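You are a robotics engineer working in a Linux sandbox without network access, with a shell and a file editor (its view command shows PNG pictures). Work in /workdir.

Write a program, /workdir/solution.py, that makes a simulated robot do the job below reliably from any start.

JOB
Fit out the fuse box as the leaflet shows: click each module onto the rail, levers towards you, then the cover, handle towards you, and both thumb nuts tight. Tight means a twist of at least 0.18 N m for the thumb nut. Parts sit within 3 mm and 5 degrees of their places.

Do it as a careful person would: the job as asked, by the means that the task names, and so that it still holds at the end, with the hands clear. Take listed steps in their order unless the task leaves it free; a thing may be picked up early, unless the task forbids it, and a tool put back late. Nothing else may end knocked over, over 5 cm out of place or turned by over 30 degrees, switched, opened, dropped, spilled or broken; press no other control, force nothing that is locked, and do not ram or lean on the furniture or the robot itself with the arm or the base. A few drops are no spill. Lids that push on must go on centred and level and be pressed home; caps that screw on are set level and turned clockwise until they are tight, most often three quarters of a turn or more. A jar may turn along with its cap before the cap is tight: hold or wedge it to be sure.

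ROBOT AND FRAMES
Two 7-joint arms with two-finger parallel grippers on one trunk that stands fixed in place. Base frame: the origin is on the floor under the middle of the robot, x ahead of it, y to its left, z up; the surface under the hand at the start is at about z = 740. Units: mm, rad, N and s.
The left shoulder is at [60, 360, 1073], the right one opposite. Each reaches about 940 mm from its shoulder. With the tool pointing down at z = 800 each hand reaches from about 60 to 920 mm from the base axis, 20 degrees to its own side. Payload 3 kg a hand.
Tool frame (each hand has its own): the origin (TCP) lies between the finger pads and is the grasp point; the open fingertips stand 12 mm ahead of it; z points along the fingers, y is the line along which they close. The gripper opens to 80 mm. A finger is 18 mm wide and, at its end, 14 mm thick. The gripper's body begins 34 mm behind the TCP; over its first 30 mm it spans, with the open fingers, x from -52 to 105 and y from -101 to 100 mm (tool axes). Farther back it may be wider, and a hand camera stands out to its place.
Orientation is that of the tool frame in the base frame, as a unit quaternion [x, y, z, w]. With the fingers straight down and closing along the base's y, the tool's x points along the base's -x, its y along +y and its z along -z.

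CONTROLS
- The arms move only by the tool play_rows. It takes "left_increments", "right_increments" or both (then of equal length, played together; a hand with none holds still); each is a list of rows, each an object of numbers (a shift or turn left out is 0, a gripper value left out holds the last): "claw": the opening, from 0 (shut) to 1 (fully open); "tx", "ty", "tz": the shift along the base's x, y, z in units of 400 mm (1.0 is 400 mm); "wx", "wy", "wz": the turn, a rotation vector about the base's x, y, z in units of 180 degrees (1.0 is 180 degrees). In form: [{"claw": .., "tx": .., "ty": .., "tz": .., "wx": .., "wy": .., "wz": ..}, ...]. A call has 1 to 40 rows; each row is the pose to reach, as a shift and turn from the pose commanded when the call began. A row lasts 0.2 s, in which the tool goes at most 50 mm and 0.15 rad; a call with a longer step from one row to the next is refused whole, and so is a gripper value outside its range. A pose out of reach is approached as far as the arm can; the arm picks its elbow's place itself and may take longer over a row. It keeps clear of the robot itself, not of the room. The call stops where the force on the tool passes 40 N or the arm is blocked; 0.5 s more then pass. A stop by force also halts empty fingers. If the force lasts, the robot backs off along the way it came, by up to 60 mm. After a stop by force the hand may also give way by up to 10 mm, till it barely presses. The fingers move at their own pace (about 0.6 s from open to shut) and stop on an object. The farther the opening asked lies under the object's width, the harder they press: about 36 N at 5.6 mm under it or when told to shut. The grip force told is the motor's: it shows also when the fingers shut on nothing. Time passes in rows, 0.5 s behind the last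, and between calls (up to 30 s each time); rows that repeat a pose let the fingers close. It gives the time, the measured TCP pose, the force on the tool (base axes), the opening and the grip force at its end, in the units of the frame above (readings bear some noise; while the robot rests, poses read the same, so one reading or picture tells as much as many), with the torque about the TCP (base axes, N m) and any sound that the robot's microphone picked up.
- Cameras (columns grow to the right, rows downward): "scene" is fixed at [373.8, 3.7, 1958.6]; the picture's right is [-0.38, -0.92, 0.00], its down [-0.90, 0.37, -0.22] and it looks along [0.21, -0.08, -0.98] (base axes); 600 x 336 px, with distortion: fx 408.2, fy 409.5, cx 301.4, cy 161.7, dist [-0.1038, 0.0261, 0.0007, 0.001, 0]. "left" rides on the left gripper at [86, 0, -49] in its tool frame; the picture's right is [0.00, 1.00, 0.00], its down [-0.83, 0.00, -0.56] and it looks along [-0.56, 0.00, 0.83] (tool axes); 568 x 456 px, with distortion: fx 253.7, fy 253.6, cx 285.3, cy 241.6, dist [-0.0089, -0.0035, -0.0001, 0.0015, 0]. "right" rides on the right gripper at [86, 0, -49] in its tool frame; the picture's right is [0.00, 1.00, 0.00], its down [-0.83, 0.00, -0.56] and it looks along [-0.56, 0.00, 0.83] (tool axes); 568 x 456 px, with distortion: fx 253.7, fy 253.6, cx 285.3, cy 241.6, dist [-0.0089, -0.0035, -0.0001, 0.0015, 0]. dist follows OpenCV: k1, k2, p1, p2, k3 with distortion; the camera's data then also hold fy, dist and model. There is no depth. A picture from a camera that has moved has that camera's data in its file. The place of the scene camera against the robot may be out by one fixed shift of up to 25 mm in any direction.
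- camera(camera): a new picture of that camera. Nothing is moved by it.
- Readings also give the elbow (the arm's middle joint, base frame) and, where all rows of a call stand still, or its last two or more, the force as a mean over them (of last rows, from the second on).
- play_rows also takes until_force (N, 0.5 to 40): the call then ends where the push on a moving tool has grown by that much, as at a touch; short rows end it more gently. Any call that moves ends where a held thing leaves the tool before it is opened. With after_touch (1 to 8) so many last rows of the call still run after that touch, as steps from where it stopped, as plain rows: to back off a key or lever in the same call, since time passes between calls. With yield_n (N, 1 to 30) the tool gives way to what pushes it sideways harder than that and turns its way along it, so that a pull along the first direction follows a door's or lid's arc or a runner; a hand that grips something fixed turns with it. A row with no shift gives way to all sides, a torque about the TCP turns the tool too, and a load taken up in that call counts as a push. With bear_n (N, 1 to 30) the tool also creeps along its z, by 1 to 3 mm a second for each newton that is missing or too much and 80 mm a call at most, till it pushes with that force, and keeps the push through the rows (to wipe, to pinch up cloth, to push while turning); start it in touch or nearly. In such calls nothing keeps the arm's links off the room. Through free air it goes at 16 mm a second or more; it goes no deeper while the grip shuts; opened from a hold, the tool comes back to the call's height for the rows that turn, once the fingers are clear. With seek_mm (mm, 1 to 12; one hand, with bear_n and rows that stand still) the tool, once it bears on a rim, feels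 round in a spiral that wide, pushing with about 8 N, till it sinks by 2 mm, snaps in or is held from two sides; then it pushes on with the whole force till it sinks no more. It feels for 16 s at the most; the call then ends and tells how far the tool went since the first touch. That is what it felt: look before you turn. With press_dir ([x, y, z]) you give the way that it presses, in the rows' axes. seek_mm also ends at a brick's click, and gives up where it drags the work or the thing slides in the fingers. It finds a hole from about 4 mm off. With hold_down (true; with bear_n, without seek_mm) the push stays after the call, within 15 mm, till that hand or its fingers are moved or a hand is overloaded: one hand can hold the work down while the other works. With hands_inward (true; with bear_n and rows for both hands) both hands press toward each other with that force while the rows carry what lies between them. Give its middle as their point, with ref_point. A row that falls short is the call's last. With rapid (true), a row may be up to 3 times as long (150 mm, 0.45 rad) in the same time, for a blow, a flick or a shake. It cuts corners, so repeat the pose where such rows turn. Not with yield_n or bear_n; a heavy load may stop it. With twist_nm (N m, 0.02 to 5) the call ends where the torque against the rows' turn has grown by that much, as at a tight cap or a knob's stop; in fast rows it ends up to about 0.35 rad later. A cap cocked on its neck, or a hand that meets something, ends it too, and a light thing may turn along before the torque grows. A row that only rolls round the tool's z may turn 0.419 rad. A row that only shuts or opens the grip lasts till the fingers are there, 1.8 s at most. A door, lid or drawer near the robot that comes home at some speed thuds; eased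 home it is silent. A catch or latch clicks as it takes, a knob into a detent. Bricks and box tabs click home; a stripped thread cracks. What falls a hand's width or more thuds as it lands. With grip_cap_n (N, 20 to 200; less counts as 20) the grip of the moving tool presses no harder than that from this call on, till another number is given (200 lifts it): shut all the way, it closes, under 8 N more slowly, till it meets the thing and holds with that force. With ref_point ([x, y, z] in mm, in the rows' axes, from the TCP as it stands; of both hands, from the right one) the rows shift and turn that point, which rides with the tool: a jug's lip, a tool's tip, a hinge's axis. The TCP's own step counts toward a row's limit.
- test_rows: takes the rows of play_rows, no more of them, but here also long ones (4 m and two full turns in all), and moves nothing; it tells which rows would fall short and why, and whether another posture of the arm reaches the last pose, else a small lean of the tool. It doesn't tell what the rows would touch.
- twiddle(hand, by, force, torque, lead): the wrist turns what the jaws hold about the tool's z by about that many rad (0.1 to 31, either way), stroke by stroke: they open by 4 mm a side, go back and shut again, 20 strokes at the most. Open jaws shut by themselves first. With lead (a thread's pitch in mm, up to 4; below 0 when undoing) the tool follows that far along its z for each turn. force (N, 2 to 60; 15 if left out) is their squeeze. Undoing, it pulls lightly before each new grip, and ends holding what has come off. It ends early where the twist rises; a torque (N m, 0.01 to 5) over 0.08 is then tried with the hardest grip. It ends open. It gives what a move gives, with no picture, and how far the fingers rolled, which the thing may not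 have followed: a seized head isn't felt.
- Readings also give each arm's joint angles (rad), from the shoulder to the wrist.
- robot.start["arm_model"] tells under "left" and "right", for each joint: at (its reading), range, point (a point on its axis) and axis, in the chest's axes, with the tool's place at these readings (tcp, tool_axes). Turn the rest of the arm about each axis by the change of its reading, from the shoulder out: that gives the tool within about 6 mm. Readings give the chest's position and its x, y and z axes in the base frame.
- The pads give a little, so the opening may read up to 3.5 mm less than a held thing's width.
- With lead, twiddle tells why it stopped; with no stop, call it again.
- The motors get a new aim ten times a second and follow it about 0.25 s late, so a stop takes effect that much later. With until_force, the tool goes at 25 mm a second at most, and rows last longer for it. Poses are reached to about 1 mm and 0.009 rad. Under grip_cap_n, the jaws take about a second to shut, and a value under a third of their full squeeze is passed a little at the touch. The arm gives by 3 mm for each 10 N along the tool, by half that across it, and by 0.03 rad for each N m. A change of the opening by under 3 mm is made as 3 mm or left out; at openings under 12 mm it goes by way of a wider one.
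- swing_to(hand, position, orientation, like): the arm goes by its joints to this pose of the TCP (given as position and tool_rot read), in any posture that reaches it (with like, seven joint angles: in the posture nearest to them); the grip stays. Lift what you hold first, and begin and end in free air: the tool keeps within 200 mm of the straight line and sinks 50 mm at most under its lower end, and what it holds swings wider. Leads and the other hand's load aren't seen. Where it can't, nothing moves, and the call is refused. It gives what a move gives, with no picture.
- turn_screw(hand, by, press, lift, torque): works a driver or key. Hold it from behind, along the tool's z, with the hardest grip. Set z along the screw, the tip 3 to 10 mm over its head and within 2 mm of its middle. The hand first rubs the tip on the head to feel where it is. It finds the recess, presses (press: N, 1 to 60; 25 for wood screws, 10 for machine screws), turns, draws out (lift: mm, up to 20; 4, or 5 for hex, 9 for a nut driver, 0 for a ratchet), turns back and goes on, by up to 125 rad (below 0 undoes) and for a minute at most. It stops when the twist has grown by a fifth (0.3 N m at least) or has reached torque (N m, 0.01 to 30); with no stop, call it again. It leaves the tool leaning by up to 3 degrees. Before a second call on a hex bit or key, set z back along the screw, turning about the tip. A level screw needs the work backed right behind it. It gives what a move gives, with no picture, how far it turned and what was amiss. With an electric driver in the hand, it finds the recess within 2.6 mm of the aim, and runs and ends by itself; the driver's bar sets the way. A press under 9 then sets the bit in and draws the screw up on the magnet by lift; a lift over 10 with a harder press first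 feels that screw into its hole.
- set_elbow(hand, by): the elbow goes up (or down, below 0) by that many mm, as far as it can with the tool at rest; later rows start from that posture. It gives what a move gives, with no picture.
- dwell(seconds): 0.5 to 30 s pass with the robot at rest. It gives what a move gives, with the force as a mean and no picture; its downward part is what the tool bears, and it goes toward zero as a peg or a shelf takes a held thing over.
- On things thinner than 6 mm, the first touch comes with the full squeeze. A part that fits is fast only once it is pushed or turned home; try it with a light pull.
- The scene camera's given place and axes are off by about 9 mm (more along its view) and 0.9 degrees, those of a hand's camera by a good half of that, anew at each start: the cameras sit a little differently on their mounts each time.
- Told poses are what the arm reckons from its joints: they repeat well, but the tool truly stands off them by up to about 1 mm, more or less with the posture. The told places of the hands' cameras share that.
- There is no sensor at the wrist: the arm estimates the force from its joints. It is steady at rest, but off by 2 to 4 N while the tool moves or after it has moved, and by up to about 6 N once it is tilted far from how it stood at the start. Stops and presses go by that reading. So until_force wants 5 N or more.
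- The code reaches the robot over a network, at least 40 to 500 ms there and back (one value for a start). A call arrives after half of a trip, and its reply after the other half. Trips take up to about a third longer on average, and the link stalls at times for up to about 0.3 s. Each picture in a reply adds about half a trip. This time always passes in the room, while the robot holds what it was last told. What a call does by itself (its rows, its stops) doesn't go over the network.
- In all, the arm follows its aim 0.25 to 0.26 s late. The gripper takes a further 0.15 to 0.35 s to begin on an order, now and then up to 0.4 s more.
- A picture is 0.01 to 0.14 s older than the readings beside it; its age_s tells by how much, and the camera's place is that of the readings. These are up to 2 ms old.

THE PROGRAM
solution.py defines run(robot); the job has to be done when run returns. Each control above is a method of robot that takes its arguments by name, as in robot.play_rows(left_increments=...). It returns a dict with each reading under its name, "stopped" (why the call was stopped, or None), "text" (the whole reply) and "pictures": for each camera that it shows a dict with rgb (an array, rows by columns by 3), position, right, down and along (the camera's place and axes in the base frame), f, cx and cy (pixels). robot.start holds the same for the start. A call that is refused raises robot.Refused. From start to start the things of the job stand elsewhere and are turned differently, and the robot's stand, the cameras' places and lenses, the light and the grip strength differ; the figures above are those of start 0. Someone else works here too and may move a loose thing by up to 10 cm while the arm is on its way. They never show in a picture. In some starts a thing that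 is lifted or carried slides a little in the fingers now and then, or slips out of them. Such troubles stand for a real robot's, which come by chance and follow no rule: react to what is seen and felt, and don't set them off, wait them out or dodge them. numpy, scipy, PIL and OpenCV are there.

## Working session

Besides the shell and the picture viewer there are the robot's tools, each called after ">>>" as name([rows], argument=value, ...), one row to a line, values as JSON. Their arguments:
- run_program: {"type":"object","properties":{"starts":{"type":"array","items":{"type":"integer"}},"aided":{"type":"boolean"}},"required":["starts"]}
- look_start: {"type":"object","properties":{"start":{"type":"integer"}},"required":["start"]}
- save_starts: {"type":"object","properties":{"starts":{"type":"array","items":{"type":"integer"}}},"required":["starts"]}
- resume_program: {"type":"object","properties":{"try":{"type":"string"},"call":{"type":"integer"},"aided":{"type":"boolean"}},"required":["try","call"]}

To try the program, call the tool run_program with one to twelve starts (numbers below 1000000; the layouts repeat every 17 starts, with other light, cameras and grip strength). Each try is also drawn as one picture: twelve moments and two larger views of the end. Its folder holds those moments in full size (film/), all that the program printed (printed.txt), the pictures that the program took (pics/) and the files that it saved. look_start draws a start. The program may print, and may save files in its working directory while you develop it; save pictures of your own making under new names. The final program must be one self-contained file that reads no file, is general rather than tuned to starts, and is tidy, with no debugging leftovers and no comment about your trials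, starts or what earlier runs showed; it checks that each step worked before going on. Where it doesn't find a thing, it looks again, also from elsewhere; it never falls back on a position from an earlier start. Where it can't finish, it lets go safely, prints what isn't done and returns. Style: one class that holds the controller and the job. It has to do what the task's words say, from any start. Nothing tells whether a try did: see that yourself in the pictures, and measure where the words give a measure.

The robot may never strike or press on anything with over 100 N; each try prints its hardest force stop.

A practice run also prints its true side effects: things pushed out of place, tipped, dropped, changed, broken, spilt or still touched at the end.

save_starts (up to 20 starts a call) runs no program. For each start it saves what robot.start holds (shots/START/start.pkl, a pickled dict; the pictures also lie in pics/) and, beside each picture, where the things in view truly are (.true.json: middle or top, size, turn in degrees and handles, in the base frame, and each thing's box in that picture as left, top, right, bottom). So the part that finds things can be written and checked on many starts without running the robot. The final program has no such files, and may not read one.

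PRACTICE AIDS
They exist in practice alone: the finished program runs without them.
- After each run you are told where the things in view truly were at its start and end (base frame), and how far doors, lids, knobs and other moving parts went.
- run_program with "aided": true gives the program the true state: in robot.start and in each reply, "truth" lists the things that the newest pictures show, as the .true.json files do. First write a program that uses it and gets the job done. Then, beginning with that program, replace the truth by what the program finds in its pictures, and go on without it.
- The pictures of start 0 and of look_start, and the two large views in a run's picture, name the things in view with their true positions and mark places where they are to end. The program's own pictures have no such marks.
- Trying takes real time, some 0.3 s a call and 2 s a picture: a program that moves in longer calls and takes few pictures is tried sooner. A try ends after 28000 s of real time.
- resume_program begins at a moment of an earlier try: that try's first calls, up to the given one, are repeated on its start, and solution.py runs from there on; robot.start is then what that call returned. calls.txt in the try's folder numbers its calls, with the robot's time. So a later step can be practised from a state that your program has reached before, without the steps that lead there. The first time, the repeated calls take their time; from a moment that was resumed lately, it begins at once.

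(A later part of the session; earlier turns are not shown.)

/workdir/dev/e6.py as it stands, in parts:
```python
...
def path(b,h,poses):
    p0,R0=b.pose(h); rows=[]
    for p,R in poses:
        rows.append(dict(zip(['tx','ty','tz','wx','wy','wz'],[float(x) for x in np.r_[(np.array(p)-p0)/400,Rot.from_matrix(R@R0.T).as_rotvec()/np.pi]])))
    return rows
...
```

```bash
cd /workdir; f=runs/014_start83/printed.txt; n=$(grep -n "== red" $f | head -1 | cut -d: -f1); tail -n +$n $f | head -90 | cut -c1-330
```

```text
== red 528.1
      > r [ 400. -560. 1050.] miss [ 0.  -0.5  0.3  0.1 -0.2  0.2] F [ 0.8  0.7 -0.8] w 79.7 
  drag red left [815.1   51.74 789.96] lean 29.999999999999993 (array(661.01), array(20.06), np.float64(-83.91199058584377)) [[20.0, 20.0], [40.0, 40.0], [40.0, 60.0], [40.0, 80.0], [40.0, 100.0], [40.0, 120.0], [40.0, 140.0], [40.0, 160.0], [40.0, 180.0], [40.0, 200.0], [40.0, 220.0], [20.0, 240.0]]
      > l [815.1  51.7 920. ] miss [-0.6 -0.1  0.2 -0.1 -0.1  0.1] F [ 1.1 -1.4 -0.4] w 12.2 
  [v070] left [814.5  51.6 920.2] t 541.0 cpu 71
    found red 0.95 0.55 [791.9  65.6 757.5] [-0. -1.  0.] -123 of 1
      > l [815.4  51.3 809.9] miss [ 0.7  0.3  0.  -0.2 -0.2  0.1] F [ 0.6 -2.1 -0.2] w 12.2 
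      > l [815.4  51.3 783.9] miss [-0.5  0.4  6.5  0.1  0.3  0.1] F [ 1.6 -0.9 -0.5] w 12.2 {'until_force': 8} stopped in row 11 (left hand): the force on the tool changed by as much as was asked; the commanded pose now lies on the row's line, as far along as the tool go
      > l [815.4  51.3 783.9] miss [-0.1 -0.1  6.5  0.1  0.3  0.1] F [ 0.6 -0.9 -1.1] w 12.2 {'until_force': 8} stopped in row 3 (left hand): the force on the tool changed by as much as was asked; the commanded pose now lies on the row's line, as far along as the tool got
      > l [845.3 281.2 790.4] miss [ 0.8 -2.6 -0.5 -0.1 -0.7 -0.4] F [ 3.  -5.4  8. ] w 12.0 {'bear_n': 8, 'press_dir': [0, 0, -1]}
      > l [835.3 291.2 790.4] miss [ 0.2 -2.2 -0.4 -0.1 -0.8 -0.4] F [ 2.5 -3.8  7.8] w 12.0 {'bear_n': 8, 'press_dir': [0, 0, -1]}
      > l [835.5 289.  815. ] miss [-0.7  1.8 -5.2  0.1  0.4  0.3] F [ 2.2 -1.4 -1.4] w 12.2 
      > l [834.8 290.8 920. ] miss [ 0.1 -0.6  0.9  0.  -0.1 -0.1] F [ 1.8 -1.4  1.2] w 80.0 
  [v071] left [834.9 290.2 920.9] t 559.3 cpu 71
    found red 0.96 0.56 [811.2 303.9 757.5] [-0. -1.  0.] -125 of 1
    test_rows: ['left hand would fall short: row 8, 9, 10, 11, 12 (row 8: joint 7 at its end (1 is at the shoulder); short by 2.0 mm and 1.902 rad; another posture of the arm reaches the last pose)']
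    test_rows: ['left hand would fall short: row 7, 8, 9 (row 7: joint 1 at its end (1 is at the shoulder); short by 88.0 mm and 5.725 rad; another posture of the arm reaches the last pose)']
    test_rows: ['left hand would fall short: row 7, 8, 9 (row 7: joint 2, 7 at its end (1 is at the shoulder); short by 16.0 mm and 1.169 rad; another posture of the arm reaches the last pose)']
    test_rows: ['left hand would fall short: row 5, 6, 7, 8, 9 (row 5: joint 1 at its end (1 is at the shoulder); short by 76.0 mm and 0.384 rad; another posture of the arm reaches the last pose)']
  plan red weighed 17 cpu 72
      0 left part [811. 304. 758.] [-0. -1.  0.] grip [36.  -2.9 23. ] w 46 lean 13 yaw -125 posture [660.  42. -58.] cost 1.48
      25 left part [393. -27. 758.] [ 0. -1.  0.] grip [36.  -2.9 23. ] w 46 lean 13 yaw -45 posture [514.  41.  46.] cost 1.41
      25 left part [393. -27. 758.] [ 0. -1.  0.] grip [ 0.  -1.8 64. ] w 45 lean 52 yaw 45 posture [505.  62.  71.] cost 1.23
      44 left part [450. -80. 740.] [0. 0. 1.] grip [ 0.  -1.8 64. ] w 45 lean 38 yaw 180 posture [ 610.   75. -107.] cost 0.69
      44 right part [450. -80. 740.] [0. 0. 1.] grip [ 0.  0. 61.] w 45 lean 0 yaw 180 posture [397.  20. -99.] cost 0.21
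      1 right part [674. -89. 759.] [-0.  0.  1.] grip [ 0.  0. 61.] w 45 lean 0 yaw 90 posture [585.  41. -21.] cost 0.1
      > l [803.6 253.  920. ] miss [ 0.4  0.4  0.3 -0.1  0.1  0.1] F [0.3 0.7 1. ] w 59.0 
  [v072] left [804.  253.4 920.3] t 563.7 cpu 72
    found red 0.95 0.55 [811.9 304.8 757.5] [ 0. -1.  0.] -125 of 1
      > l [804.2 253.9 804.3] miss [-0.5  0.   0.  -0.1  0.1  0.2] F [1.5 0.2 2.4] w 59.0 
  [v073] left [803.7 253.9 804.3] t 565.3 cpu 72
    found red 0.86 0.48 [811.2 303.5 757.5] [-0. -1. -0.] -125 of 1
      > l [809.5 260.8 760.4] miss [ 0.6  0.1 -0.1  0.2 -0.1 -0. ] F [ 1.9 -0.7  0.1] w 59.0 {'until_force': 8}
      > l [810.1 260.9 760.3] miss [-0.1  0.4 -0.7  0.2 -0.   0. ] F [ 1.6 -1.6 -0.9] w 46.2 
      > l [810.  261.3 789.6] miss [-0.2 -0.3  0.3 -0.2  0.  -0. ] F [ 1.9  0.7 -2.1] w 46.2 
      > l [809.8 261.  920. ] miss [-0.5  0.3  0.1 -0.1  0.1  0. ] F [ 1.6 -0.4 -2.9] w 46.2 
    test_rows: ['left hand would fall short: row 5, 6, 7 (row 5: joint 1 at its end (1 is at the shoulder); short by 30.0 mm and 0.122 rad; another posture of the arm reaches the last pose)']
  plan red weighed 10 cpu 73
      0 left part [811. 303. 918.] [ 0. -1. -0.] grip [35.3 -2.1 23. ] w 46 lean 13 yaw -125 posture [650.  54. -62.] cost 0.0
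      18 left part [420. -38. 758.] [ 0. -1.  0.] grip [35.3 -2.1 23. ] w 46 lean 13 yaw 0 posture [504.  38.  74.] cost 1.4
      18 left part [420. -38. 758.] [ 0. -1.  0.] grip [ 0.  -1.8 64. ] w 45 lean 52 yaw 90 posture [415.  46.  60.] cost 1.21
      44 left part [450. -80. 740.] [0. 0. 1.] grip [ 0.  -1.8 64. ] w 45 lean 38 yaw 180 posture [ 610.   75. -107.] cost 0.69
      44 right part [450. -80. 740.] [0. 0. 1.] grip [ 0.  0. 61.] w 45 lean 0 yaw 180 posture [397.  20. -99.] cost 0.21
      1 right part [674. -89. 759.] [-0.  0.  1.] grip [ 0.  0. 61.] w 45 lean 0 yaw 90 posture [585.  41. -21.] cost 0.1
      > l [455.3 -14.5 799.6] miss [-0.2 -0.5  0.  -0.  -0.4 -0.3] F [ 2.7 -1.4 -1.3] w 46.2 
  [v074] left [455.1 -15.  799.6] t 578.2 cpu 73
    grip red 0.84 [55, 55, 54, 54, 8, 54, -3, 55, -3, 17, -2, 3] [ 0.2   0.01  0.5   0.32 -0.02 -0.36]
      > l [455.7 -14.8 748.1] miss [ 0.5 -0.3 11.5  0.2  0.3  0.1] F [ 0.8 -0.6 -0.7] w 46.2 {'until_force': 8} stopped in row 19 (left hand): the force on the tool changed by as much as was asked; the commanded pose now lies on the row's line, as far along as the tool go
      > l [455.7 -14.8 748.1] miss [ 0.8 -0.3 11.5  0.2  0.3  0.1] F [ 1.2 -0.3 -1.8] w 46.2 {'until_force': 8} stopped in row 3 (left hand): the force on the tool changed by as much as was asked; the commanded pose now lies on the row's line, as far along as the tool got
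      > l [456.5 -15.1 759.6] miss [0. 0. 0. 0. 0. 0.] F [ 1.  -0.7 -0.2] w 59.2 
      > l [467.1 -15.5 811.3] miss [-0.3  0.2 -0.2 -0.  -0.1 -0. ] F [-0.1 -1.3 -0.6] w 59.2 
    test_rows: ['left hand would fall short: row 7, 8, 9, 10, 11 (row 7: joint 1 at its end (1 is at the shoulder); short by 14.0 mm and 0.332 rad; another posture of the arm reaches the last pose)']
  plan red weighed 6 cpu 74
      0 left part [420. -38. 758.] [ 0. -1.  0.] grip [ 0.  -1.8 64. ] w 45 lean 52 yaw 90 posture [415.  46.  60.] cost 1.21
      4 left part [420.   0. 740.] [0. 0. 1.] grip [ 0.  -1.8 64. ] w 45 lean 38 yaw 180 posture [ 539.   69. -113.] cost 0.71
      4 right part [420.   0. 740.] [0. 0. 1.] grip [ 0.  0. 61.] w 45 lean 0 yaw 180 posture [426.  22. -90.] cost 0.23
      1 right part [674. -89. 759.] [-0.  0.  1.] grip [ 0.  0. 61.] w 45 lean 0 yaw 90 posture [585.  41. -21.] cost 0.1
      > l [420.  62. 920.] miss [ 0.1  0.  -0.3  0.2 -0.3  0.1] F [ 0.1 -4.2  0.4] w 59.2 
  [v075] left [420.1  62.  919.7] t 593.5 cpu 74
    found red 0.97 0.5 [420.8 -38.9 759.2] [-0.01 -1.   -0.05] 0 of 1
      > l [420.5  61.9 783.8] miss [ 0.3  0.5  0.7 -0.3  0.1 -0.3] F [ 0.3 -3.7 -1.2] w 59.2 
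  [v076] left [420.8  62.4 784.5] t 595.3 cpu 74
    found red 0.95 0.39 [420.6 -38.9 757.5] [ 0. -1. -0.] 0 of 1
      > l [420.4  25.1 759.3] miss [-0.7 -0.7 -0.3 -0.  -0.2  0.2] F [ 0.7 -3.2 -0.5] w 59.2 {'until_force': 8}
      > l [419.7  24.4 759. ] miss [-0.1  0.2  0.1  0.   0.   0. ] F [ 0.6 -3.3  0.4] w 45.0 
      > l [419.6  24.6 789.1] miss [ 0.3  0.  -0.1  0.1  0.1 -0. ] F [-1.2 -3.8 -2.8] w 45.0 
      > l [419.9  24.6 920. ] miss [ 0.1 -0.6 -0.6  0.1  0.  -0.1] F [ 0.  -2.3 -2.5] w 45.0 
    test_rows: ['left hand would fall short: row 9, 10, 11, 12, 13, 14, 15 (row 9: joint 7 at its end (1 is at the shoulder); short by 12.0 mm and 1.763 rad; another posture of the arm reaches the last pose)']
    test_rows: ['left hand would fall short: row 9, 10, 11, 12, 13, 14, 15 (row 9: joint 7 at its end (1 is at the shoulder); short by 9.0 mm and 1.588 rad; another posture of the arm reaches the last pose)']
    test_rows: ['left hand would fall short: row 9, 10, 11, 12, 13, 14, 15 (row 9: joint 7 at its end (1 is at the shoulder); short by 15.0 mm and 1.85 rad; another posture of the arm reaches the last pose)']
    test_rows: ['left hand would fall short: row 9, 10, 11, 12, 13, 14, 15 (row 9: joint 7 at its end (1 is at the shoulder); short by 5.0 mm and 1.571 rad; another posture of the arm reaches the last pose)']
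    test_rows: ['left hand would fall short: row 9, 10, 11, 12, 13, 14 (row 9: joint 7 at its end (1 is at the shoulder); short by 4.0 mm and 1.571 rad; another posture of the arm reaches the last pose)']
    test_rows: ['left hand would fall short: row 9, 10, 11, 12, 13, 14, 15, 16, 17 (row 9: joint 5, 6 at its end (1 is at the shoulder); short by 7.0 mm and 0.977 rad; another posture of the arm reaches the last pose)']
    test_rows: ['left hand would fall short: row 9, 10, 11, 12, 13, 14 (row 9: joint 7 at its end (1 is at the shoulder); short by 6.0 mm and 1.414 rad; another posture of the arm reaches the last pose)']
    test_rows: ['left hand would fall short: row 9, 10, 11, 12, 13, 14, 15 (row 9: joint 7 at its end (1 is at the shoulder); short by 4.0 mm and 1.414 rad; another posture of the arm reaches the last pose)']
    test_rows: ['left hand would fall short: row 9, 10, 11, 12, 13, 14 (row 9: joint 7 at its end (1 is at the shoulder); short by 6.0 mm and 1.641 rad; another posture of the arm reaches the last pose)']
    test_rows: ['left hand would fall short: row 9, 10, 11, 12, 13, 14, 15, 16, 17 (row 9: joint 5, 6 at its end (1 is at the shoulder); short by 5.0 mm and 0.82 rad; another posture of the arm reaches the last pose)']
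    test_rows: ['left hand would fall short: row 9, 10, 11, 12, 13, 14 (row 9: joint 7 at its end (1 is at the shoulder); short by 12.0 mm and 1.292 rad; another posture of the arm reaches the last pose)']
    test_rows: ['left hand would fall short: row 9, 10, 11, 12, 13, 14 (row 9: joint 7 at its end (1 is at the shoulder); short by 10.0 mm and 1.728 rad; another posture of the arm reaches the last pose)']
    test_rows: ['left hand would fall short: row 9, 10, 11, 12, 13 (row 9: joint 7 at its end (1 is at the shoulder); short by 14.0 mm and 1.309 rad; another posture of the arm reaches the last pose)']
    test_rows: ['left hand would fall short: row 9, 10, 11, 12, 13, 14, 15, 16, 17 (row 9: joint 5, 6 at its end (1 is at the shoulder); short by 3.0 mm and 0.681 rad; another posture of the arm reaches the last pose)']
    test_rows: ['left hand would fall short: row 9, 10, 11, 12, 13, 14, 15 (row 9: joint 7 at its end (1 is at the shoulder); short by 9.0 mm and 1.292 rad; another posture of the arm reaches the last pose)']
    test_rows: ['left hand would fall short: row 9, 10, 11, 12, 13, 14 (row 9: joint 7 at its end (1 is at the shoulder); short by 13.0 mm and 1.763 rad; another posture of the arm reaches the last pose)']
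    test_rows: ['left hand would fall short: row 9, 10, 11, 12, 13, 14, 15, 16, 17 (row 9: joint 7 at its end (1 is at the shoulder); short by 3.0 mm and 1.588 rad; another posture of the arm reaches the last pose)']
    test_rows: ['left hand would fall short: row 9, 10, 11, 12, 13, 14, 15, 16, 17 (row 9: joint 5, 6 at its end (1 is at the shoulder); short by 10.0 mm and 1.047 rad; another posture of the arm reaches the last pose)']
    test_rows: ['left hand would fall short: row 9, 10, 11, 12, 13, 14 (row 9: joint 7 at its end (1 is at the shoulder); short by 19.0 mm and 2.025 rad; another posture of the arm reaches the last pose)']
  plan red weighed 43 cpu 76
      0 left part [420. -40. 918.] [ 0. -1.  0.] grip [ 0.  -1.6 63.5] w 45 lean 52 yaw 90 posture [364.  40.  85.] cost 0.0
      2 left part [420.   0. 740.] [0. 0. 1.] grip [ 0.  -1.6 63.5] w 45 lean 38 yaw 90 posture [ 539.   68. -157.] cost 2.23
      2 right part [420.   0. 740.] [0. 0. 1.] grip [ 0.  0. 61.] w 45 lean 0 yaw 90 posture [426.  22.   0.] cost 0.23
```

```bash
cd /workdir; f=runs/014_start73/printed.txt; n=$(grep -n "== blank" $f | head -1 | cut -d: -f1); tail -n +$n $f | head -110 | cut -c1-330
```

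```text
== blank 432.9
      > r [ 400. -560. 1050.] miss [ 0.   0.6 -0.2  0.3 -0.1  0. ] F [-0.3  1.5 -0.6] w 79.8 
  drag blank left [601.1  299.08 771.65] lean 0.0 (array(466.17), array(22.58), np.float64(51.423574784085986)) [[-20.0, 20.0]]
      > l [601.1 299.1 920. ] miss [-0.1 -0.1 -0.3  0.1  0.2 -0.2] F [-0.7  1.   1.6] w 12.2 
  [v067] left [601.  299.  919.7] t 441.6 cpu 80
    found blank 0.96 0.82 [626.6 301.9 752.7] [ 0.09  1.   -0.01] -82 of 1
      > l [600.5 299.3 792.9] miss [ 0.1  0.4 -0.  -0.1 -0.2  0.1] F [-0.2 -0.5  0.7] w 12.2 
      > l [600.5 299.3 766.9] miss [-0.1 -0.7  7.9 -0.2 -0.2  0.1] F [-1.2  0.1  1.7] w 12.2 {'until_force': 8} stopped in row 10 (left hand): the force on the tool changed by as much as was asked; the commanded pose now lies on the row's line, as far along as the tool go
      > l [600.5 299.3 766.9] miss [ 0.3 -0.4  7.8 -0.2 -0.2  0.1] F [-0.3  0.   0.7] w 12.2 {'until_force': 8} stopped in row 3 (left hand): the force on the tool changed by as much as was asked; the commanded pose now lies on the row's line, as far along as the tool got
      > l [580.8 318.9 774.7] miss [ 0.3  0.  -4.4  0.6 -0.1 -0.1] F [ 2.3 -3.   6.7] w 11.8 {'bear_n': 8, 'press_dir': [0, 0, -1]}
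      > l [581.1 318.9 795.3] miss [-1.6  0.8 -3.  -0.1  0.1  0.1] F [ 1.4 -0.3 -0.1] w 12.2 
      > l [579.5 319.7 920. ] miss [ 1.1 -0.8  0.3 -0.2 -0.  -0. ] F [-0.2  0.1  0.1] w 80.2 
  [v068] left [580.6 318.9 920.3] t 451.7 cpu 80
    found blank 0.96 0.82 [614.  313.6 748.5] [ 0.  1. -0.] -82 of 4
  plan blank weighed 19 cpu 81
      0 left part [614. 314. 749.] [ 0.  1. -0.] grip [ 0.   7.9 60.5] w 45 lean 13 yaw 8 posture [461.  -9. -67.] cost 2.98
      46 left part [390.   0. 740.] [0. 0. 1.] grip [ 0.   7.9 60.5] w 45 lean 77 yaw -135 posture [523.  87.  24.] cost 2.66
      46 right part [390.   0. 740.] [0. 0. 1.] grip [ 0.  3. 61.] w 45 lean 0 yaw 45 posture [403.  20.  48.] cost 0.35
      2 right part [ 675. -259.  759.] [0. 0. 1.] grip [ 0.  3. 61.] w 45 lean 0 yaw 90 posture [536.  36. -36.] cost 0.41
      > l [544.1 303.6 920. ] miss [-0.2 -0.6  0.  -0.1  0.3 -0. ] F [2.2 0.4 0.4] w 58.1 
  [v069] left [543.9 303.  920. ] t 454.6 cpu 81
    found blank 0.9 0.79 [613.7 313.3 748.5] [-0.  1. -0.] -82 of 1
      > l [543.8 303.6 800.3] miss [-0.6  1.1 -0.3  0.2 -0.2 -0.2] F [ 0.1 -0.6  1.3] w 58.1 
  [v070] left [543.2 304.7 800. ] t 456.2 cpu 81
    found blank 0.92 0.51 [613.4 313.5 748.5] [-0.  1. -0.] -82 of 1
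      > l [553.4 305.2 756.4] miss [ 0.6 -0.4  0.3  0.2 -0.1  0.3] F [-0.9 -0.3  1.1] w 58.1 {'until_force': 8}
      > l [554.  304.8 756.7] miss [ 0.  -0.1  0.   0.   0.   0. ] F [-0.9 -0.4  0.9] w 44.1 
      > l [554.  304.7 786.7] miss [-0.5  0.3 -0.3  0.  -0.  -0. ] F [-0.3 -1.1 -0.2] w 44.1 
      > l [553.5 305.  920. ] miss [-0.3 -0.3 -0.5 -0.   0.1  0. ] F [ 0.3 -1.  -0.9] w 44.1 
  plan blank weighed 17 cpu 81
      0 left part [613. 313. 911.] [-0.  1.  0.] grip [ 0.   8.2 60. ] w 45 lean 13 yaw 8 posture [367.  20.  69.] cost 0.0
      46 left part [390.   0. 740.] [0. 0. 1.] grip [ 0.   8.2 60. ] w 45 lean 77 yaw -135 posture [523.  87.  24.] cost 2.66
      46 right part [390.   0. 740.] [0. 0. 1.] grip [ 0.  3. 61.] w 45 lean 0 yaw 45 posture [403.  20.  48.] cost 0.35
      2 right part [ 675. -259.  759.] [0. 0. 1.] grip [ 0.  3. 61.] w 45 lean 0 yaw 90 posture [536.  36. -36.] cost 0.41
      > l [384.2  -5.8 840. ] miss [ 0.5 -0.1  0.8  0.  -0.   0.2] F [ 3.8 -3.2  0.4] w 44.1 
  [v071] left [384.7  -5.9 840.8] t 471.6 cpu 81
    grip blank 0.89 [29, 29, 23, 29, 22, 29, 5, 26, 4, 3, 5, 8] [ 0.76 -0.   -0.45  0.09  0.25 -0.04]
      > l [384.6  -5.5 787.2] miss [ 0.3  0.2 12.8  0.3 -0.2 -0.1] F [ 2.7 -3.4  1.3] w 44.1 {'until_force': 8} stopped in row 18 (left hand): the force on the tool changed by as much as was asked; the commanded pose now lies on the row's line, as far along as the tool go
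      > l [384.6  -5.5 787.2] miss [ 0.2 -0.  12.8  0.4 -0.1 -0.2] F [ 2.5 -3.3  1.7] w 44.1 {'until_force': 8} stopped in row 3 (left hand): the force on the tool changed by as much as was asked; the commanded pose now lies on the row's line, as far along as the tool got
      > l [384.8  -5.5 800. ] miss [ 0.   0.1  0.  -0.4  0.1  0.1] F [ 3.  -3.5  1.4] w 58.1 
      > l [353.7 -36.2 818.4] miss [-0.1  0.5  0.3  0.   0.   0.1] F [ 4.1 -2.8 -1. ] w 58.1 
      > l [ 400.  560. 1050.] miss [ -81.3 -631.  -130.    66.7   27.8 -121.2] F [ 3.3 -0.7  0.2] w 80.2  left hand out of reach, approached as far as the arm can: row 6 (row 6: the arm would meet the other arm; short by 11.0 mm and 0.07 rad)
Setback: the left hand didn't get through: out of reach.
      > l [294.8 -94.9 941.3] miss [ 24.1  23.9 -21.3  -0.1  -0.   -0.1] F [ 3.1 -0.8  0.3] w 80.2  left hand out of reach, approached as far as the arm can: row 1 (row 1: the arm would meet the other arm; short by 13.0 mm and 0.0 rad)
Setback: the left hand didn't get through: out of reach.
      > l [294.9 -94.9 941.4] miss [ 24.   24.  -21.4   0.1  -0.1  -0.1] F [ 3.2 -0.8  0.2] w 80.2  left hand out of reach, approached as far as the arm can: row 1 (row 1: the arm would meet the other arm; short by 13.0 mm and 0.0 rad)
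Setback: the left hand didn't get through: out of reach.
      > l [294.9 -94.8 941.3] miss [ 24.   23.9 -21.3   0.   -0.    0. ] F [ 3.2 -0.9  0.1] w 80.2  left hand out of reach, approached as far as the arm can: row 1 (row 1: the arm would meet the other arm; short by 13.0 mm and 0.0 rad)
Setback: the left hand didn't get through: out of reach.
      > l [ 480.  400. 1000.] miss [-161.1 -470.9  -80.    55.7   23.1 -125.7] F [ 3.2 -0.9  0.2] w 80.2  left hand out of reach, approached as far as the arm can: row 2 (row 2: the arm would meet the other arm; short by 22.0 mm and 0.122 rad)
Setback: the left hand didn't get through: out of reach.
      > l [294.9 -94.8 941.3] miss [ 24.   23.9 -21.3   0.   -0.    0. ] F [ 3.2 -0.9  0.1] w 80.2  left hand out of reach, approached as far as the arm can: row 1 (row 1: the arm would meet the other arm; short by 13.0 mm and 0.0 rad)
Setback: the left hand didn't get through: out of reach.
      > l [294.9 -94.8 941.3] miss [ 24.   23.8 -21.3   0.   -0.    0. ] F [ 3.2 -0.9  0. ] w 80.2  left hand out of reach, approached as far as the arm can: row 1 (row 1: the arm would meet the other arm; short by 13.0 mm and 0.0 rad)
Setback: the left hand didn't get through: out of reach.
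      > l [294.9 -94.9 941.3] miss [ 24.   24.  -21.3   0.   -0.    0. ] F [ 3.3 -0.9  0.1] w 80.2  left hand out of reach, approached as far as the arm can: row 1 (row 1: the arm would meet the other arm; short by 13.0 mm and 0.0 rad)
Setback: the left hand didn't get through: out of reach.
      > l [ 480.  400. 1000.] miss [-161.1 -470.9  -80.    55.7   23.1 -125.7] F [ 3.2 -0.9  0.1] w 80.2  left hand out of reach, approached as far as the arm can: row 2 (row 2: the arm would meet the other arm; short by 22.0 mm and 0.122 rad)
Setback: the left hand didn't get through: out of reach.
      > l [294.9 -94.8 941.3] miss [ 24.   23.9 -21.3   0.   -0.    0. ] F [ 3.2 -0.8  0.1] w 80.2  left hand out of reach, approached as far as the arm can: row 1 (row 1: the arm would meet the other arm; short by 13.0 mm and 0.0 rad)
Setback: the left hand didn't get through: out of reach.
      > l [294.9 -94.8 941.3] miss [ 24.   23.9 -21.3   0.   -0.    0. ] F [ 3.1 -0.8  0. ] w 80.2  left hand out of reach, approached as far as the arm can: row 1 (row 1: the arm would meet the other arm; short by 13.0 mm and 0.0 rad)
Setback: the left hand didn't get through: out of reach.
      > l [294.9 -94.8 941.3] miss [ 24.   23.8 -21.3   0.   -0.    0. ] F [ 3.1 -0.7  0.3] w 80.2  left hand out of reach, approached as far as the arm can: row 1 (row 1: the arm would meet the other arm; short by 13.0 mm and 0.0 rad)
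Setback: the left hand didn't get through: out of reach.
      > l [ 480.  400. 1000.] miss [-161.1 -470.9  -80.    55.7   23.1 -125.7] F [ 3.2 -0.9  0.1] w 80.2  left hand out of reach, approached as far as the arm can: row 2 (row 2: the arm would meet the other arm; short by 22.0 mm and 0.122 rad)
Setback: the left hand didn't get through: out of reach.
      > l [294.9 -94.8 941.3] miss [ 24.   23.8 -21.3   0.   -0.    0. ] F [ 3.2 -0.8  0.2] w 80.2  left hand out of reach, approached as far as the arm can: row 1 (row 1: the arm would meet the other arm; short by 13.0 mm and 0.0 rad)
Setback: the left hand didn't get through: out of reach.
      > l [294.9 -94.9 941.3] miss [ 24.   24.  -21.3   0.   -0.    0. ] F [ 3.2 -0.9  0.1] w 80.2  left hand out of reach, approached as far as the arm can: row 1 (row 1: the arm would meet the other arm; short by 13.0 mm and 0.0 rad)
Setback: the left hand didn't get through: out of reach.
      > l [294.9 -94.8 941.3] miss [ 24.   23.9 -21.3   0.   -0.    0. ] F [ 3.3 -0.9  0.2] w 80.2  left hand out of reach, approached as far as the arm can: row 1 (row 1: the arm would meet the other arm; short by 13.0 mm and 0.0 rad)
Setback: the left hand didn't get through: out of reach.
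      > l [ 480.  400. 1000.] miss [-161.1 -470.9  -80.    55.7   23.1 -125.7] F [ 3.4 -0.7  0.2] w 80.2  left hand out of reach, approached as far as the arm can: row 2 (row 2: the arm would meet the other arm; short by 22.0 mm and 0.122 rad)
Setback: the left hand didn't get through: out of reach.
      > l [294.9 -94.8 941.3] miss [ 24.   23.9 -21.3   0.   -0.    0. ] F [ 3.1 -0.9  0.2] w 80.2  left hand out of reach, approached as far as the arm can: row 1 (row 1: the arm would meet the other arm; short by 13.0 mm and 0.0 rad)
Setback: the left hand didn't get through: out of reach.
      > l [294.9 -94.8 941.3] miss [ 24.   23.9 -21.3   0.   -0.    0. ] F [ 3.2 -0.9  0.2] w 80.2  left hand out of reach, approached as far as the arm can: row 1 (row 1: the arm would meet the other arm; short by 13.0 mm and 0.0 rad)
Setback: the left hand didn't get through: out of reach.
      > l [294.9 -94.8 941.3] miss [ 24.   23.9 -21.3   0.   -0.    0. ] F [ 3.2 -1.   0.2] w 80.2  left hand out of reach, approached as far as the arm can: row 1 (row 1: the arm would meet the other arm; short by 13.0 mm and 0.0 rad)
Setback: the left hand didn't get through: out of reach.
      > l [ 480.  400. 1000.] miss [-161.1 -470.9  -80.    55.7   23.1 -125.7] F [ 3.3 -0.9  0.2] w 80.2  left hand out of reach, approached as far as the arm can: row 2 (row 2: the arm would meet the other arm; short by 22.0 mm and 0.122 rad)
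Setback: the left hand didn't get through: out of reach.
      > l [294.9 -94.8 941.3] miss [ 24.   23.9 -21.3   0.   -0.    0. ] F [ 3.2 -0.9  0.2] w 80.2  left hand out of reach, approached as far as the arm can: row 1 (row 1: the arm would meet the other arm; short by 13.0 mm and 0.0 rad)
Setback: the left hand didn't get through: out of reach.
      > l [294.9 -94.8 941.3] miss [ 24.   23.9 -21.3   0.   -0.    0. ] F [ 3.3 -0.8  0.2] w 80.2  left hand out of reach, approached as far as the arm can: row 1 (row 1: the arm would meet the other arm; short by 13.0 mm and 0.0 rad)
Setback: the left hand didn't get through: out of reach.
      > l [294.9 -94.8 941.3] miss [ 24.   23.9 -21.3   0.   -0.    0. ] F [ 3.2 -0.8  0.3] w 80.2  left hand out of reach, approached as far as the arm can: row 1 (row 1: the arm would meet the other arm; short by 13.0 mm and 0.0 rad)
Setback: the left hand didn't get through: out of reach.
      > l [ 480.  400. 1000.] miss [-161.1 -470.9  -80.    55.7   23.1 -125.7] F [ 3.3 -0.8  0.2] w 80.2  left hand out of reach, approached as far as the arm can: row 2 (row 2: the arm would meet the other arm; short by 22.0 mm and 0.122 rad)
Setback: the left hand didn't get through: out of reach.
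      > l [294.9 -94.8 941.3] miss [ 24.   23.8 -21.3   0.   -0.    0. ] F [ 3.2 -0.8  0.2] w 80.2  left hand out of reach, approached as far as the arm can: row 1 (row 1: the arm would meet the other arm; short by 13.0 mm and 0.0 rad)
Setback: the left hand didn't get through: out of reach.
      > l [294.9 -94.9 941.3] miss [ 24.   24.  -21.3   0.   -0.    0. ] F [ 3.2 -1.   0.1] w 80.2  left hand out of reach, approached as far as the arm can: row 1 (row 1: the arm would meet the other arm; short by 13.0 mm and 0.0 rad)
Setback: the left hand didn't get through: out of reach.
      > l [294.9 -94.8 941.3] miss [ 24.   23.8 -21.3   0.   -0.    0. ] F [ 3.2 -0.8  0.2] w 80.2  left hand out of reach, approached as far as the arm can: row 1 (row 1: the arm would meet the other arm; short by 13.0 mm and 0.0 rad)
Setback: the left hand didn't get through: out of reach.
      > l [ 480.  400. 1000.] miss [-161.1 -470.9  -80.    55.7   23.1 -125.7] F [ 3.2 -0.9  0.1] w 80.2  left hand out of reach, approached as far as the arm can: row 2 (row 2: the arm would meet the other arm; short by 22.0 mm and 0.122 rad)
Setback: the left hand didn't get through: out of reach.
      > l [294.9 -94.8 941.3] miss [ 24.   23.9 -21.3   0.   -0.    0. ] F [ 3.3 -1.   0.2] w 80.2  left hand out of reach, approached as far as the arm can: row 1 (row 1: the arm would meet the other arm; short by 13.0 mm and 0.0 rad)
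Setback: the left hand didn't get through: out of reach.
      > l [294.9 -94.8 941.3] miss [ 24.   23.9 -21.3   0.   -0.    0. ] F [ 3.1 -1.   0.2] w 80.2  left hand out of reach, approached as far as the arm can: row 1 (row 1: the arm would meet the other arm; short by 13.0 mm and 0.0 rad)
Setback: the left hand didn't get through: out of reach.
      > l [294.9 -94.8 941.3] miss [ 24.   23.9 -21.3   0.   -0.    0. ] F [ 3.2 -1.   0.3] w 80.2  left hand out of reach, approached as far as the arm can: row 1 (row 1: the arm would meet the other arm; short by 13.0 mm and 0.0 rad)
Setback: the left hand didn't get through: out of reach.
      > l [ 480.  400. 1000.] miss [-161.1 -470.9  -80.    55.7   23.1 -125.7] F [ 3.2 -0.9  0. ] w 80.2  left hand out of reach, approached as far as the arm can: row 2 (row 2: the arm would meet the other arm; short by 22.0 mm and 0.122 rad)
Setback: the left hand didn't get through: out of reach.
      > l [294.9 -94.8 941.3] miss [ 24.   23.9 -21.3   0.   -0.    0. ] F [ 3.3 -0.9  0.2] w 80.2  left hand out of reach, approached as far as the arm can: row 1 (row 1: the arm would meet the other arm; short by 13.0 mm and 0.0 rad)
Setback: the left hand didn't get through: out of reach.
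      > l [294.9 -94.8 941.3] miss [ 24.   23.8 -21.3   0.   -0.    0. ] F [ 3.1 -1.   0.1] w 80.2  left hand out of reach, approached as far as the arm can: row 1 (row 1: the arm would meet the other arm; short by 13.0 mm and 0.0 rad)
```

```bash
cd /workdir; for s in 69 83 73 80; do echo $s; ls -la --time-style=full-iso runs/014_start$s | awk '{print $7, $9}' | sed -n '4,9p;$p'; done; ls -la --time-style=full-iso runs/014_start80/pics | tail -3; tail -12 runs/014_start80/printed.txt | cut -c1-600; ls runs; uptime
```

```text
69
00:00:00.000000000 calls.txt
14:35:47.132243719 film
00:00:00.000000000 film.png
14:34:28.396911292 pics
14:34:36.921073064 printed.txt
12:34:00.374134155 solution.py
14:34:28.427920746 v163.pkl
83
00:00:00.000000000 calls.txt
13:25:33.292432957 film
00:00:00.000000000 film.png
13:20:55.409327568 pics
13:24:46.772435047 printed.txt
12:33:57.348667550 solution.py
13:20:55.433046927 v077.pkl
73
00:00:00.000000000 calls.txt
13:12:01.768469402 film
00:00:00.000000000 film.png
13:07:15.307952507 pics
13:11:10.934569044 printed.txt
12:34:00.858703226 solution.py
13:07:15.328737541 v071.pkl
80
00:00:00.000000000 calls.txt
14:54:50.876192354 film
00:00:00.000000000 film.png
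14:36:02.001703022 pics
14:50:29.304204101 printed.txt
12:33:59.875233775 solution.py
14:36:02.024017363 v179.pkl
-rw-r--r-- 1 agent agent 319207 1970-01-01 00:00:00.000000000 +0000 828_right.png
-rw-r--r-- 1 agent agent    280 1970-01-01 00:00:00.000000000 +0000 836_right.json
-rw-r--r-- 1 agent agent 352121 1970-01-01 00:00:00.000000000 +0000 836_right.png
      > r [ 710.6 -345.8  868.6] miss [ 0.1 -0.7 -0.4 -0.3  0.1 -0.2] F [ 0.  -0.8  0. ] w 23.6 
      > r [ 710.6 -345.8  845.6] miss [-0.2  0.5 -0.1  0.1 -0.  -0.2] F [-0.5 -1.8  0.6] w 23.6 
  [v179] right [ 710.4 -345.3  845.5] t 1645.2 cpu 137
    grip second nut 0.91 [22, 25, 26, 23, 23, 3, -6, -14, -12, -17, -10, -10] [-1.8   0.02  1.19 -0.02 -0.43 -0.  ]
    case 0.89 351 [ 709.82 -205.06  739.78] 0.07
      > r [ 711.5 -346.   827.4] miss [-0.2  0.2  5.7  0.2 -0.1  0.4] F [ 0.2 -1.3 -0.2] w 23.6 {'until_force': 8} stopped in row 10 (right hand): the force on the tool changed by as much as was asked; the commanded pose now lies on the row's line, as far along as the tool g
      > r [ 711.5 -346.   827.4] miss [-0.1  0.3  5.7  0.2 -0.1  0.4] F [ 0.4 -1.2 -0.1] w 23.6 {'until_force': 8} stopped in row 3 (right hand): the force on the tool changed by as much as was asked; the commanded pose now lies on the row's line, as far along as the tool go
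      > r [ 711.4 -345.7  833.1] miss [-0.1  0.3 -0.3 -0.3  0.2 -0.5] F [-3.5 -0.6  5.2] w 23.6 {'bear_n': 6}
    nut depth 8.39
      > r [ 711.5 -346.   824.4] miss [-1.3  0.7  3.4  0.2  0.4 97.5] F [ 0.5 -1.   0.3] w 37.8 twiddle fingers rolled: 13.998 strokes: 5
Giving up: the controller broke the call off; the robot may have moved.
Not fitted: second nut.
002_start1
003_start0
004_start7
005_start0
006_start0
007_start0
008_start17
008_start18
008_start19
008_start20
008_start21
008_start22
008_start23
008_start24
008_start25
009_start26
009_start27
009_start28
009_start29
009_start30
009_start31
009_start32
009_start33
010_start27
011_start44
012_start44
013_start51
013_start52
013_start61
013_start66
014_start69
014_start73
014_start80
014_start83
 14:58:27 up  8:47,  0 users,  load average: 0.00, 0.01, 0.00
```

View /workdir/runs/014_start80/film.png

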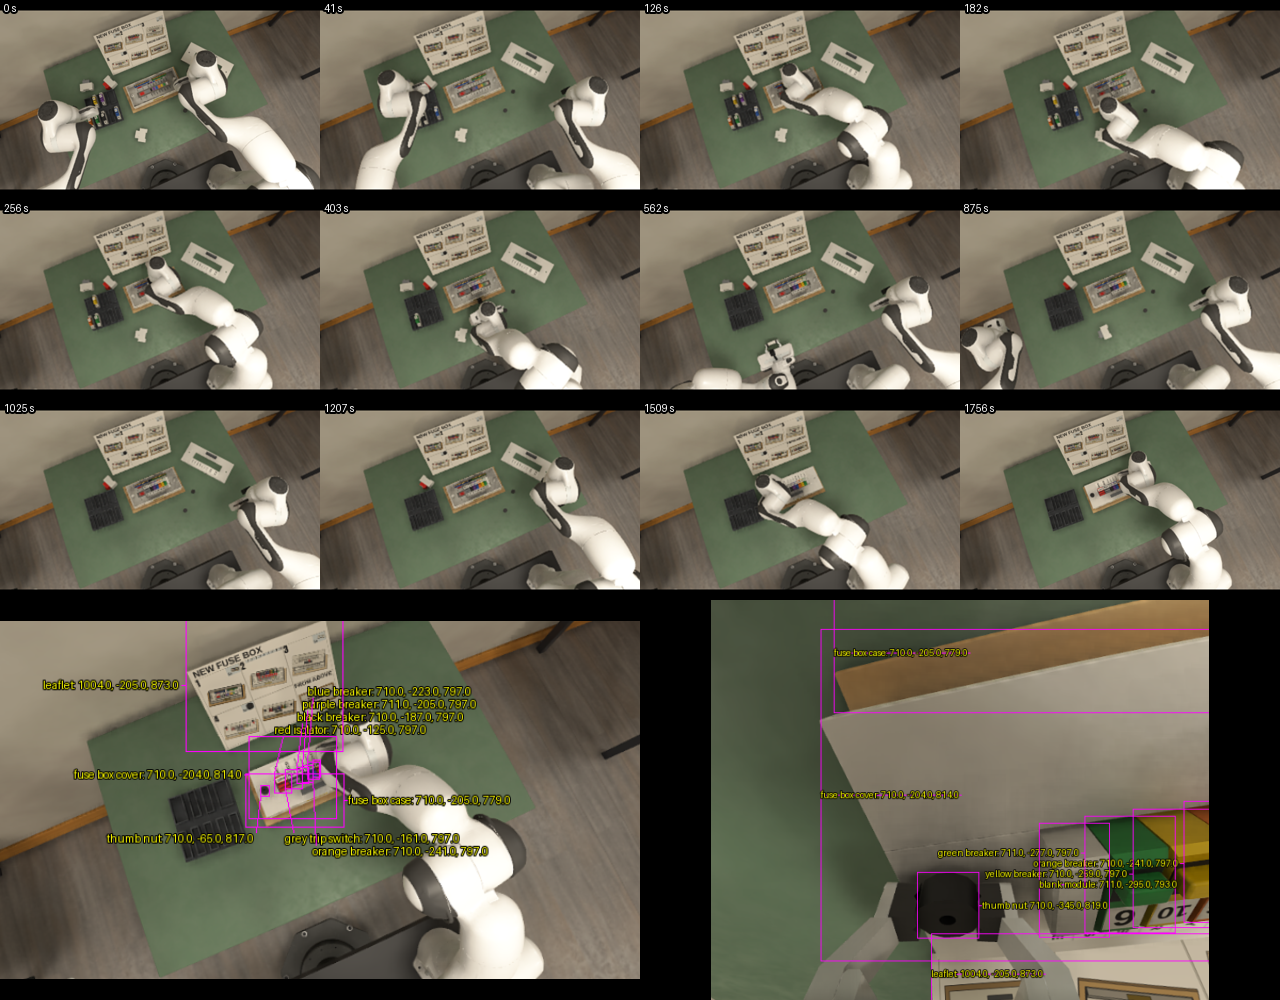

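```bash
cd /workdir; cat > dev/tm.py <<'EOF'
import sys,re,os,glob
for run in sys.argv[1:]:
    txt=open(f'/workdir/runs/{run}/printed.txt').read()
    L=[(int(a),float(t),int(c),os.path.getmtime(f'/workdir/runs/{run}/v{a}.pkl')) for a,t,c in re.findall(r'\[v(\d+)\].* t ([\d.]+) cpu (\d+)',txt)]
    print(run)
    last=L[0]
    for e in L[::12]+[L[-1]]:
        if e[1]>last[1]: print('  v',e[0],'sim',e[1],'cpu',e[2],'real',round(e[3]-L[0][3]),'ratio',round((e[3]-last[3])/(e[1]-last[1]),2))
        last=e
EOF
python3 dev/tm.py 013_start61 014_start69 014_start80
```

```text
013_start61
  v 13 sim 47.3 cpu 1 real 174 ratio 4.11
  v 25 sim 157.9 cpu 49 real 722 ratio 4.96
  v 37 sim 247.6 cpu 56 real 1056 ratio 3.72
  v 49 sim 289.7 cpu 56 real 1182 ratio 2.99
  v 61 sim 381.4 cpu 72 real 1586 ratio 4.41
  v 73 sim 497.1 cpu 83 real 2092 ratio 4.37
  v 85 sim 613.6 cpu 91 real 2630 ratio 4.62
  v 97 sim 877.2 cpu 97 real 4296 ratio 6.32
  v 109 sim 929.0 cpu 98 real 4480 ratio 3.55
  v 115 sim 1148.5 cpu 105 real 5989 ratio 6.87
014_start69
  v 13 sim 52.0 cpu 1 real 145 ratio 3.12
  v 25 sim 168.1 cpu 38 real 623 ratio 4.12
  v 37 sim 277.0 cpu 45 real 1150 ratio 4.85
  v 49 sim 388.8 cpu 51 real 1698 ratio 4.9
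  v 61 sim 479.2 cpu 55 real 2040 ratio 3.79
  v 73 sim 566.4 cpu 64 real 2385 ratio 3.95
  v 85 sim 612.7 cpu 64 real 2561 ratio 3.8
  v 97 sim 732.0 cpu 96 real 3114 ratio 4.63
  v 109 sim 790.0 cpu 96 real 3313 ratio 3.44
  v 121 sim 859.4 cpu 104 real 3539 ratio 3.25
  v 133 sim 942.3 cpu 114 real 3877 ratio 4.08
  v 145 sim 998.1 cpu 115 real 4048 ratio 3.06
  v 157 sim 1100.6 cpu 126 real 4446 ratio 3.89
  v 163 sim 1499.5 cpu 130 real 7212 ratio 6.93
014_start80
  v 13 sim 53.2 cpu 1 real 153 ratio 3.21
  v 25 sim 197.2 cpu 39 real 700 ratio 3.79
  v 37 sim 308.7 cpu 46 real 1187 ratio 4.37
  v 49 sim 442.7 cpu 53 real 1829 ratio 4.79
  v 61 sim 590.3 cpu 62 real 2499 ratio 4.54
  v 73 sim 685.1 cpu 66 real 2920 ratio 4.44
  v 85 sim 781.2 cpu 79 real 3292 ratio 3.87
  v 97 sim 850.2 cpu 81 real 3529 ratio 3.43
  v 109 sim 973.6 cpu 95 real 4125 ratio 4.83
  v 121 sim 1037.4 cpu 98 real 4321 ratio 3.06
  v 133 sim 1111.0 cpu 106 real 4566 ratio 3.34
  v 145 sim 1189.1 cpu 118 real 4880 ratio 4.01
  v 157 sim 1266.7 cpu 126 real 5154 ratio 3.53
  v 169 sim 1395.2 cpu 132 real 5779 ratio 4.86
  v 179 sim 1645.2 cpu 137 real 7306 ratio 6.11
```

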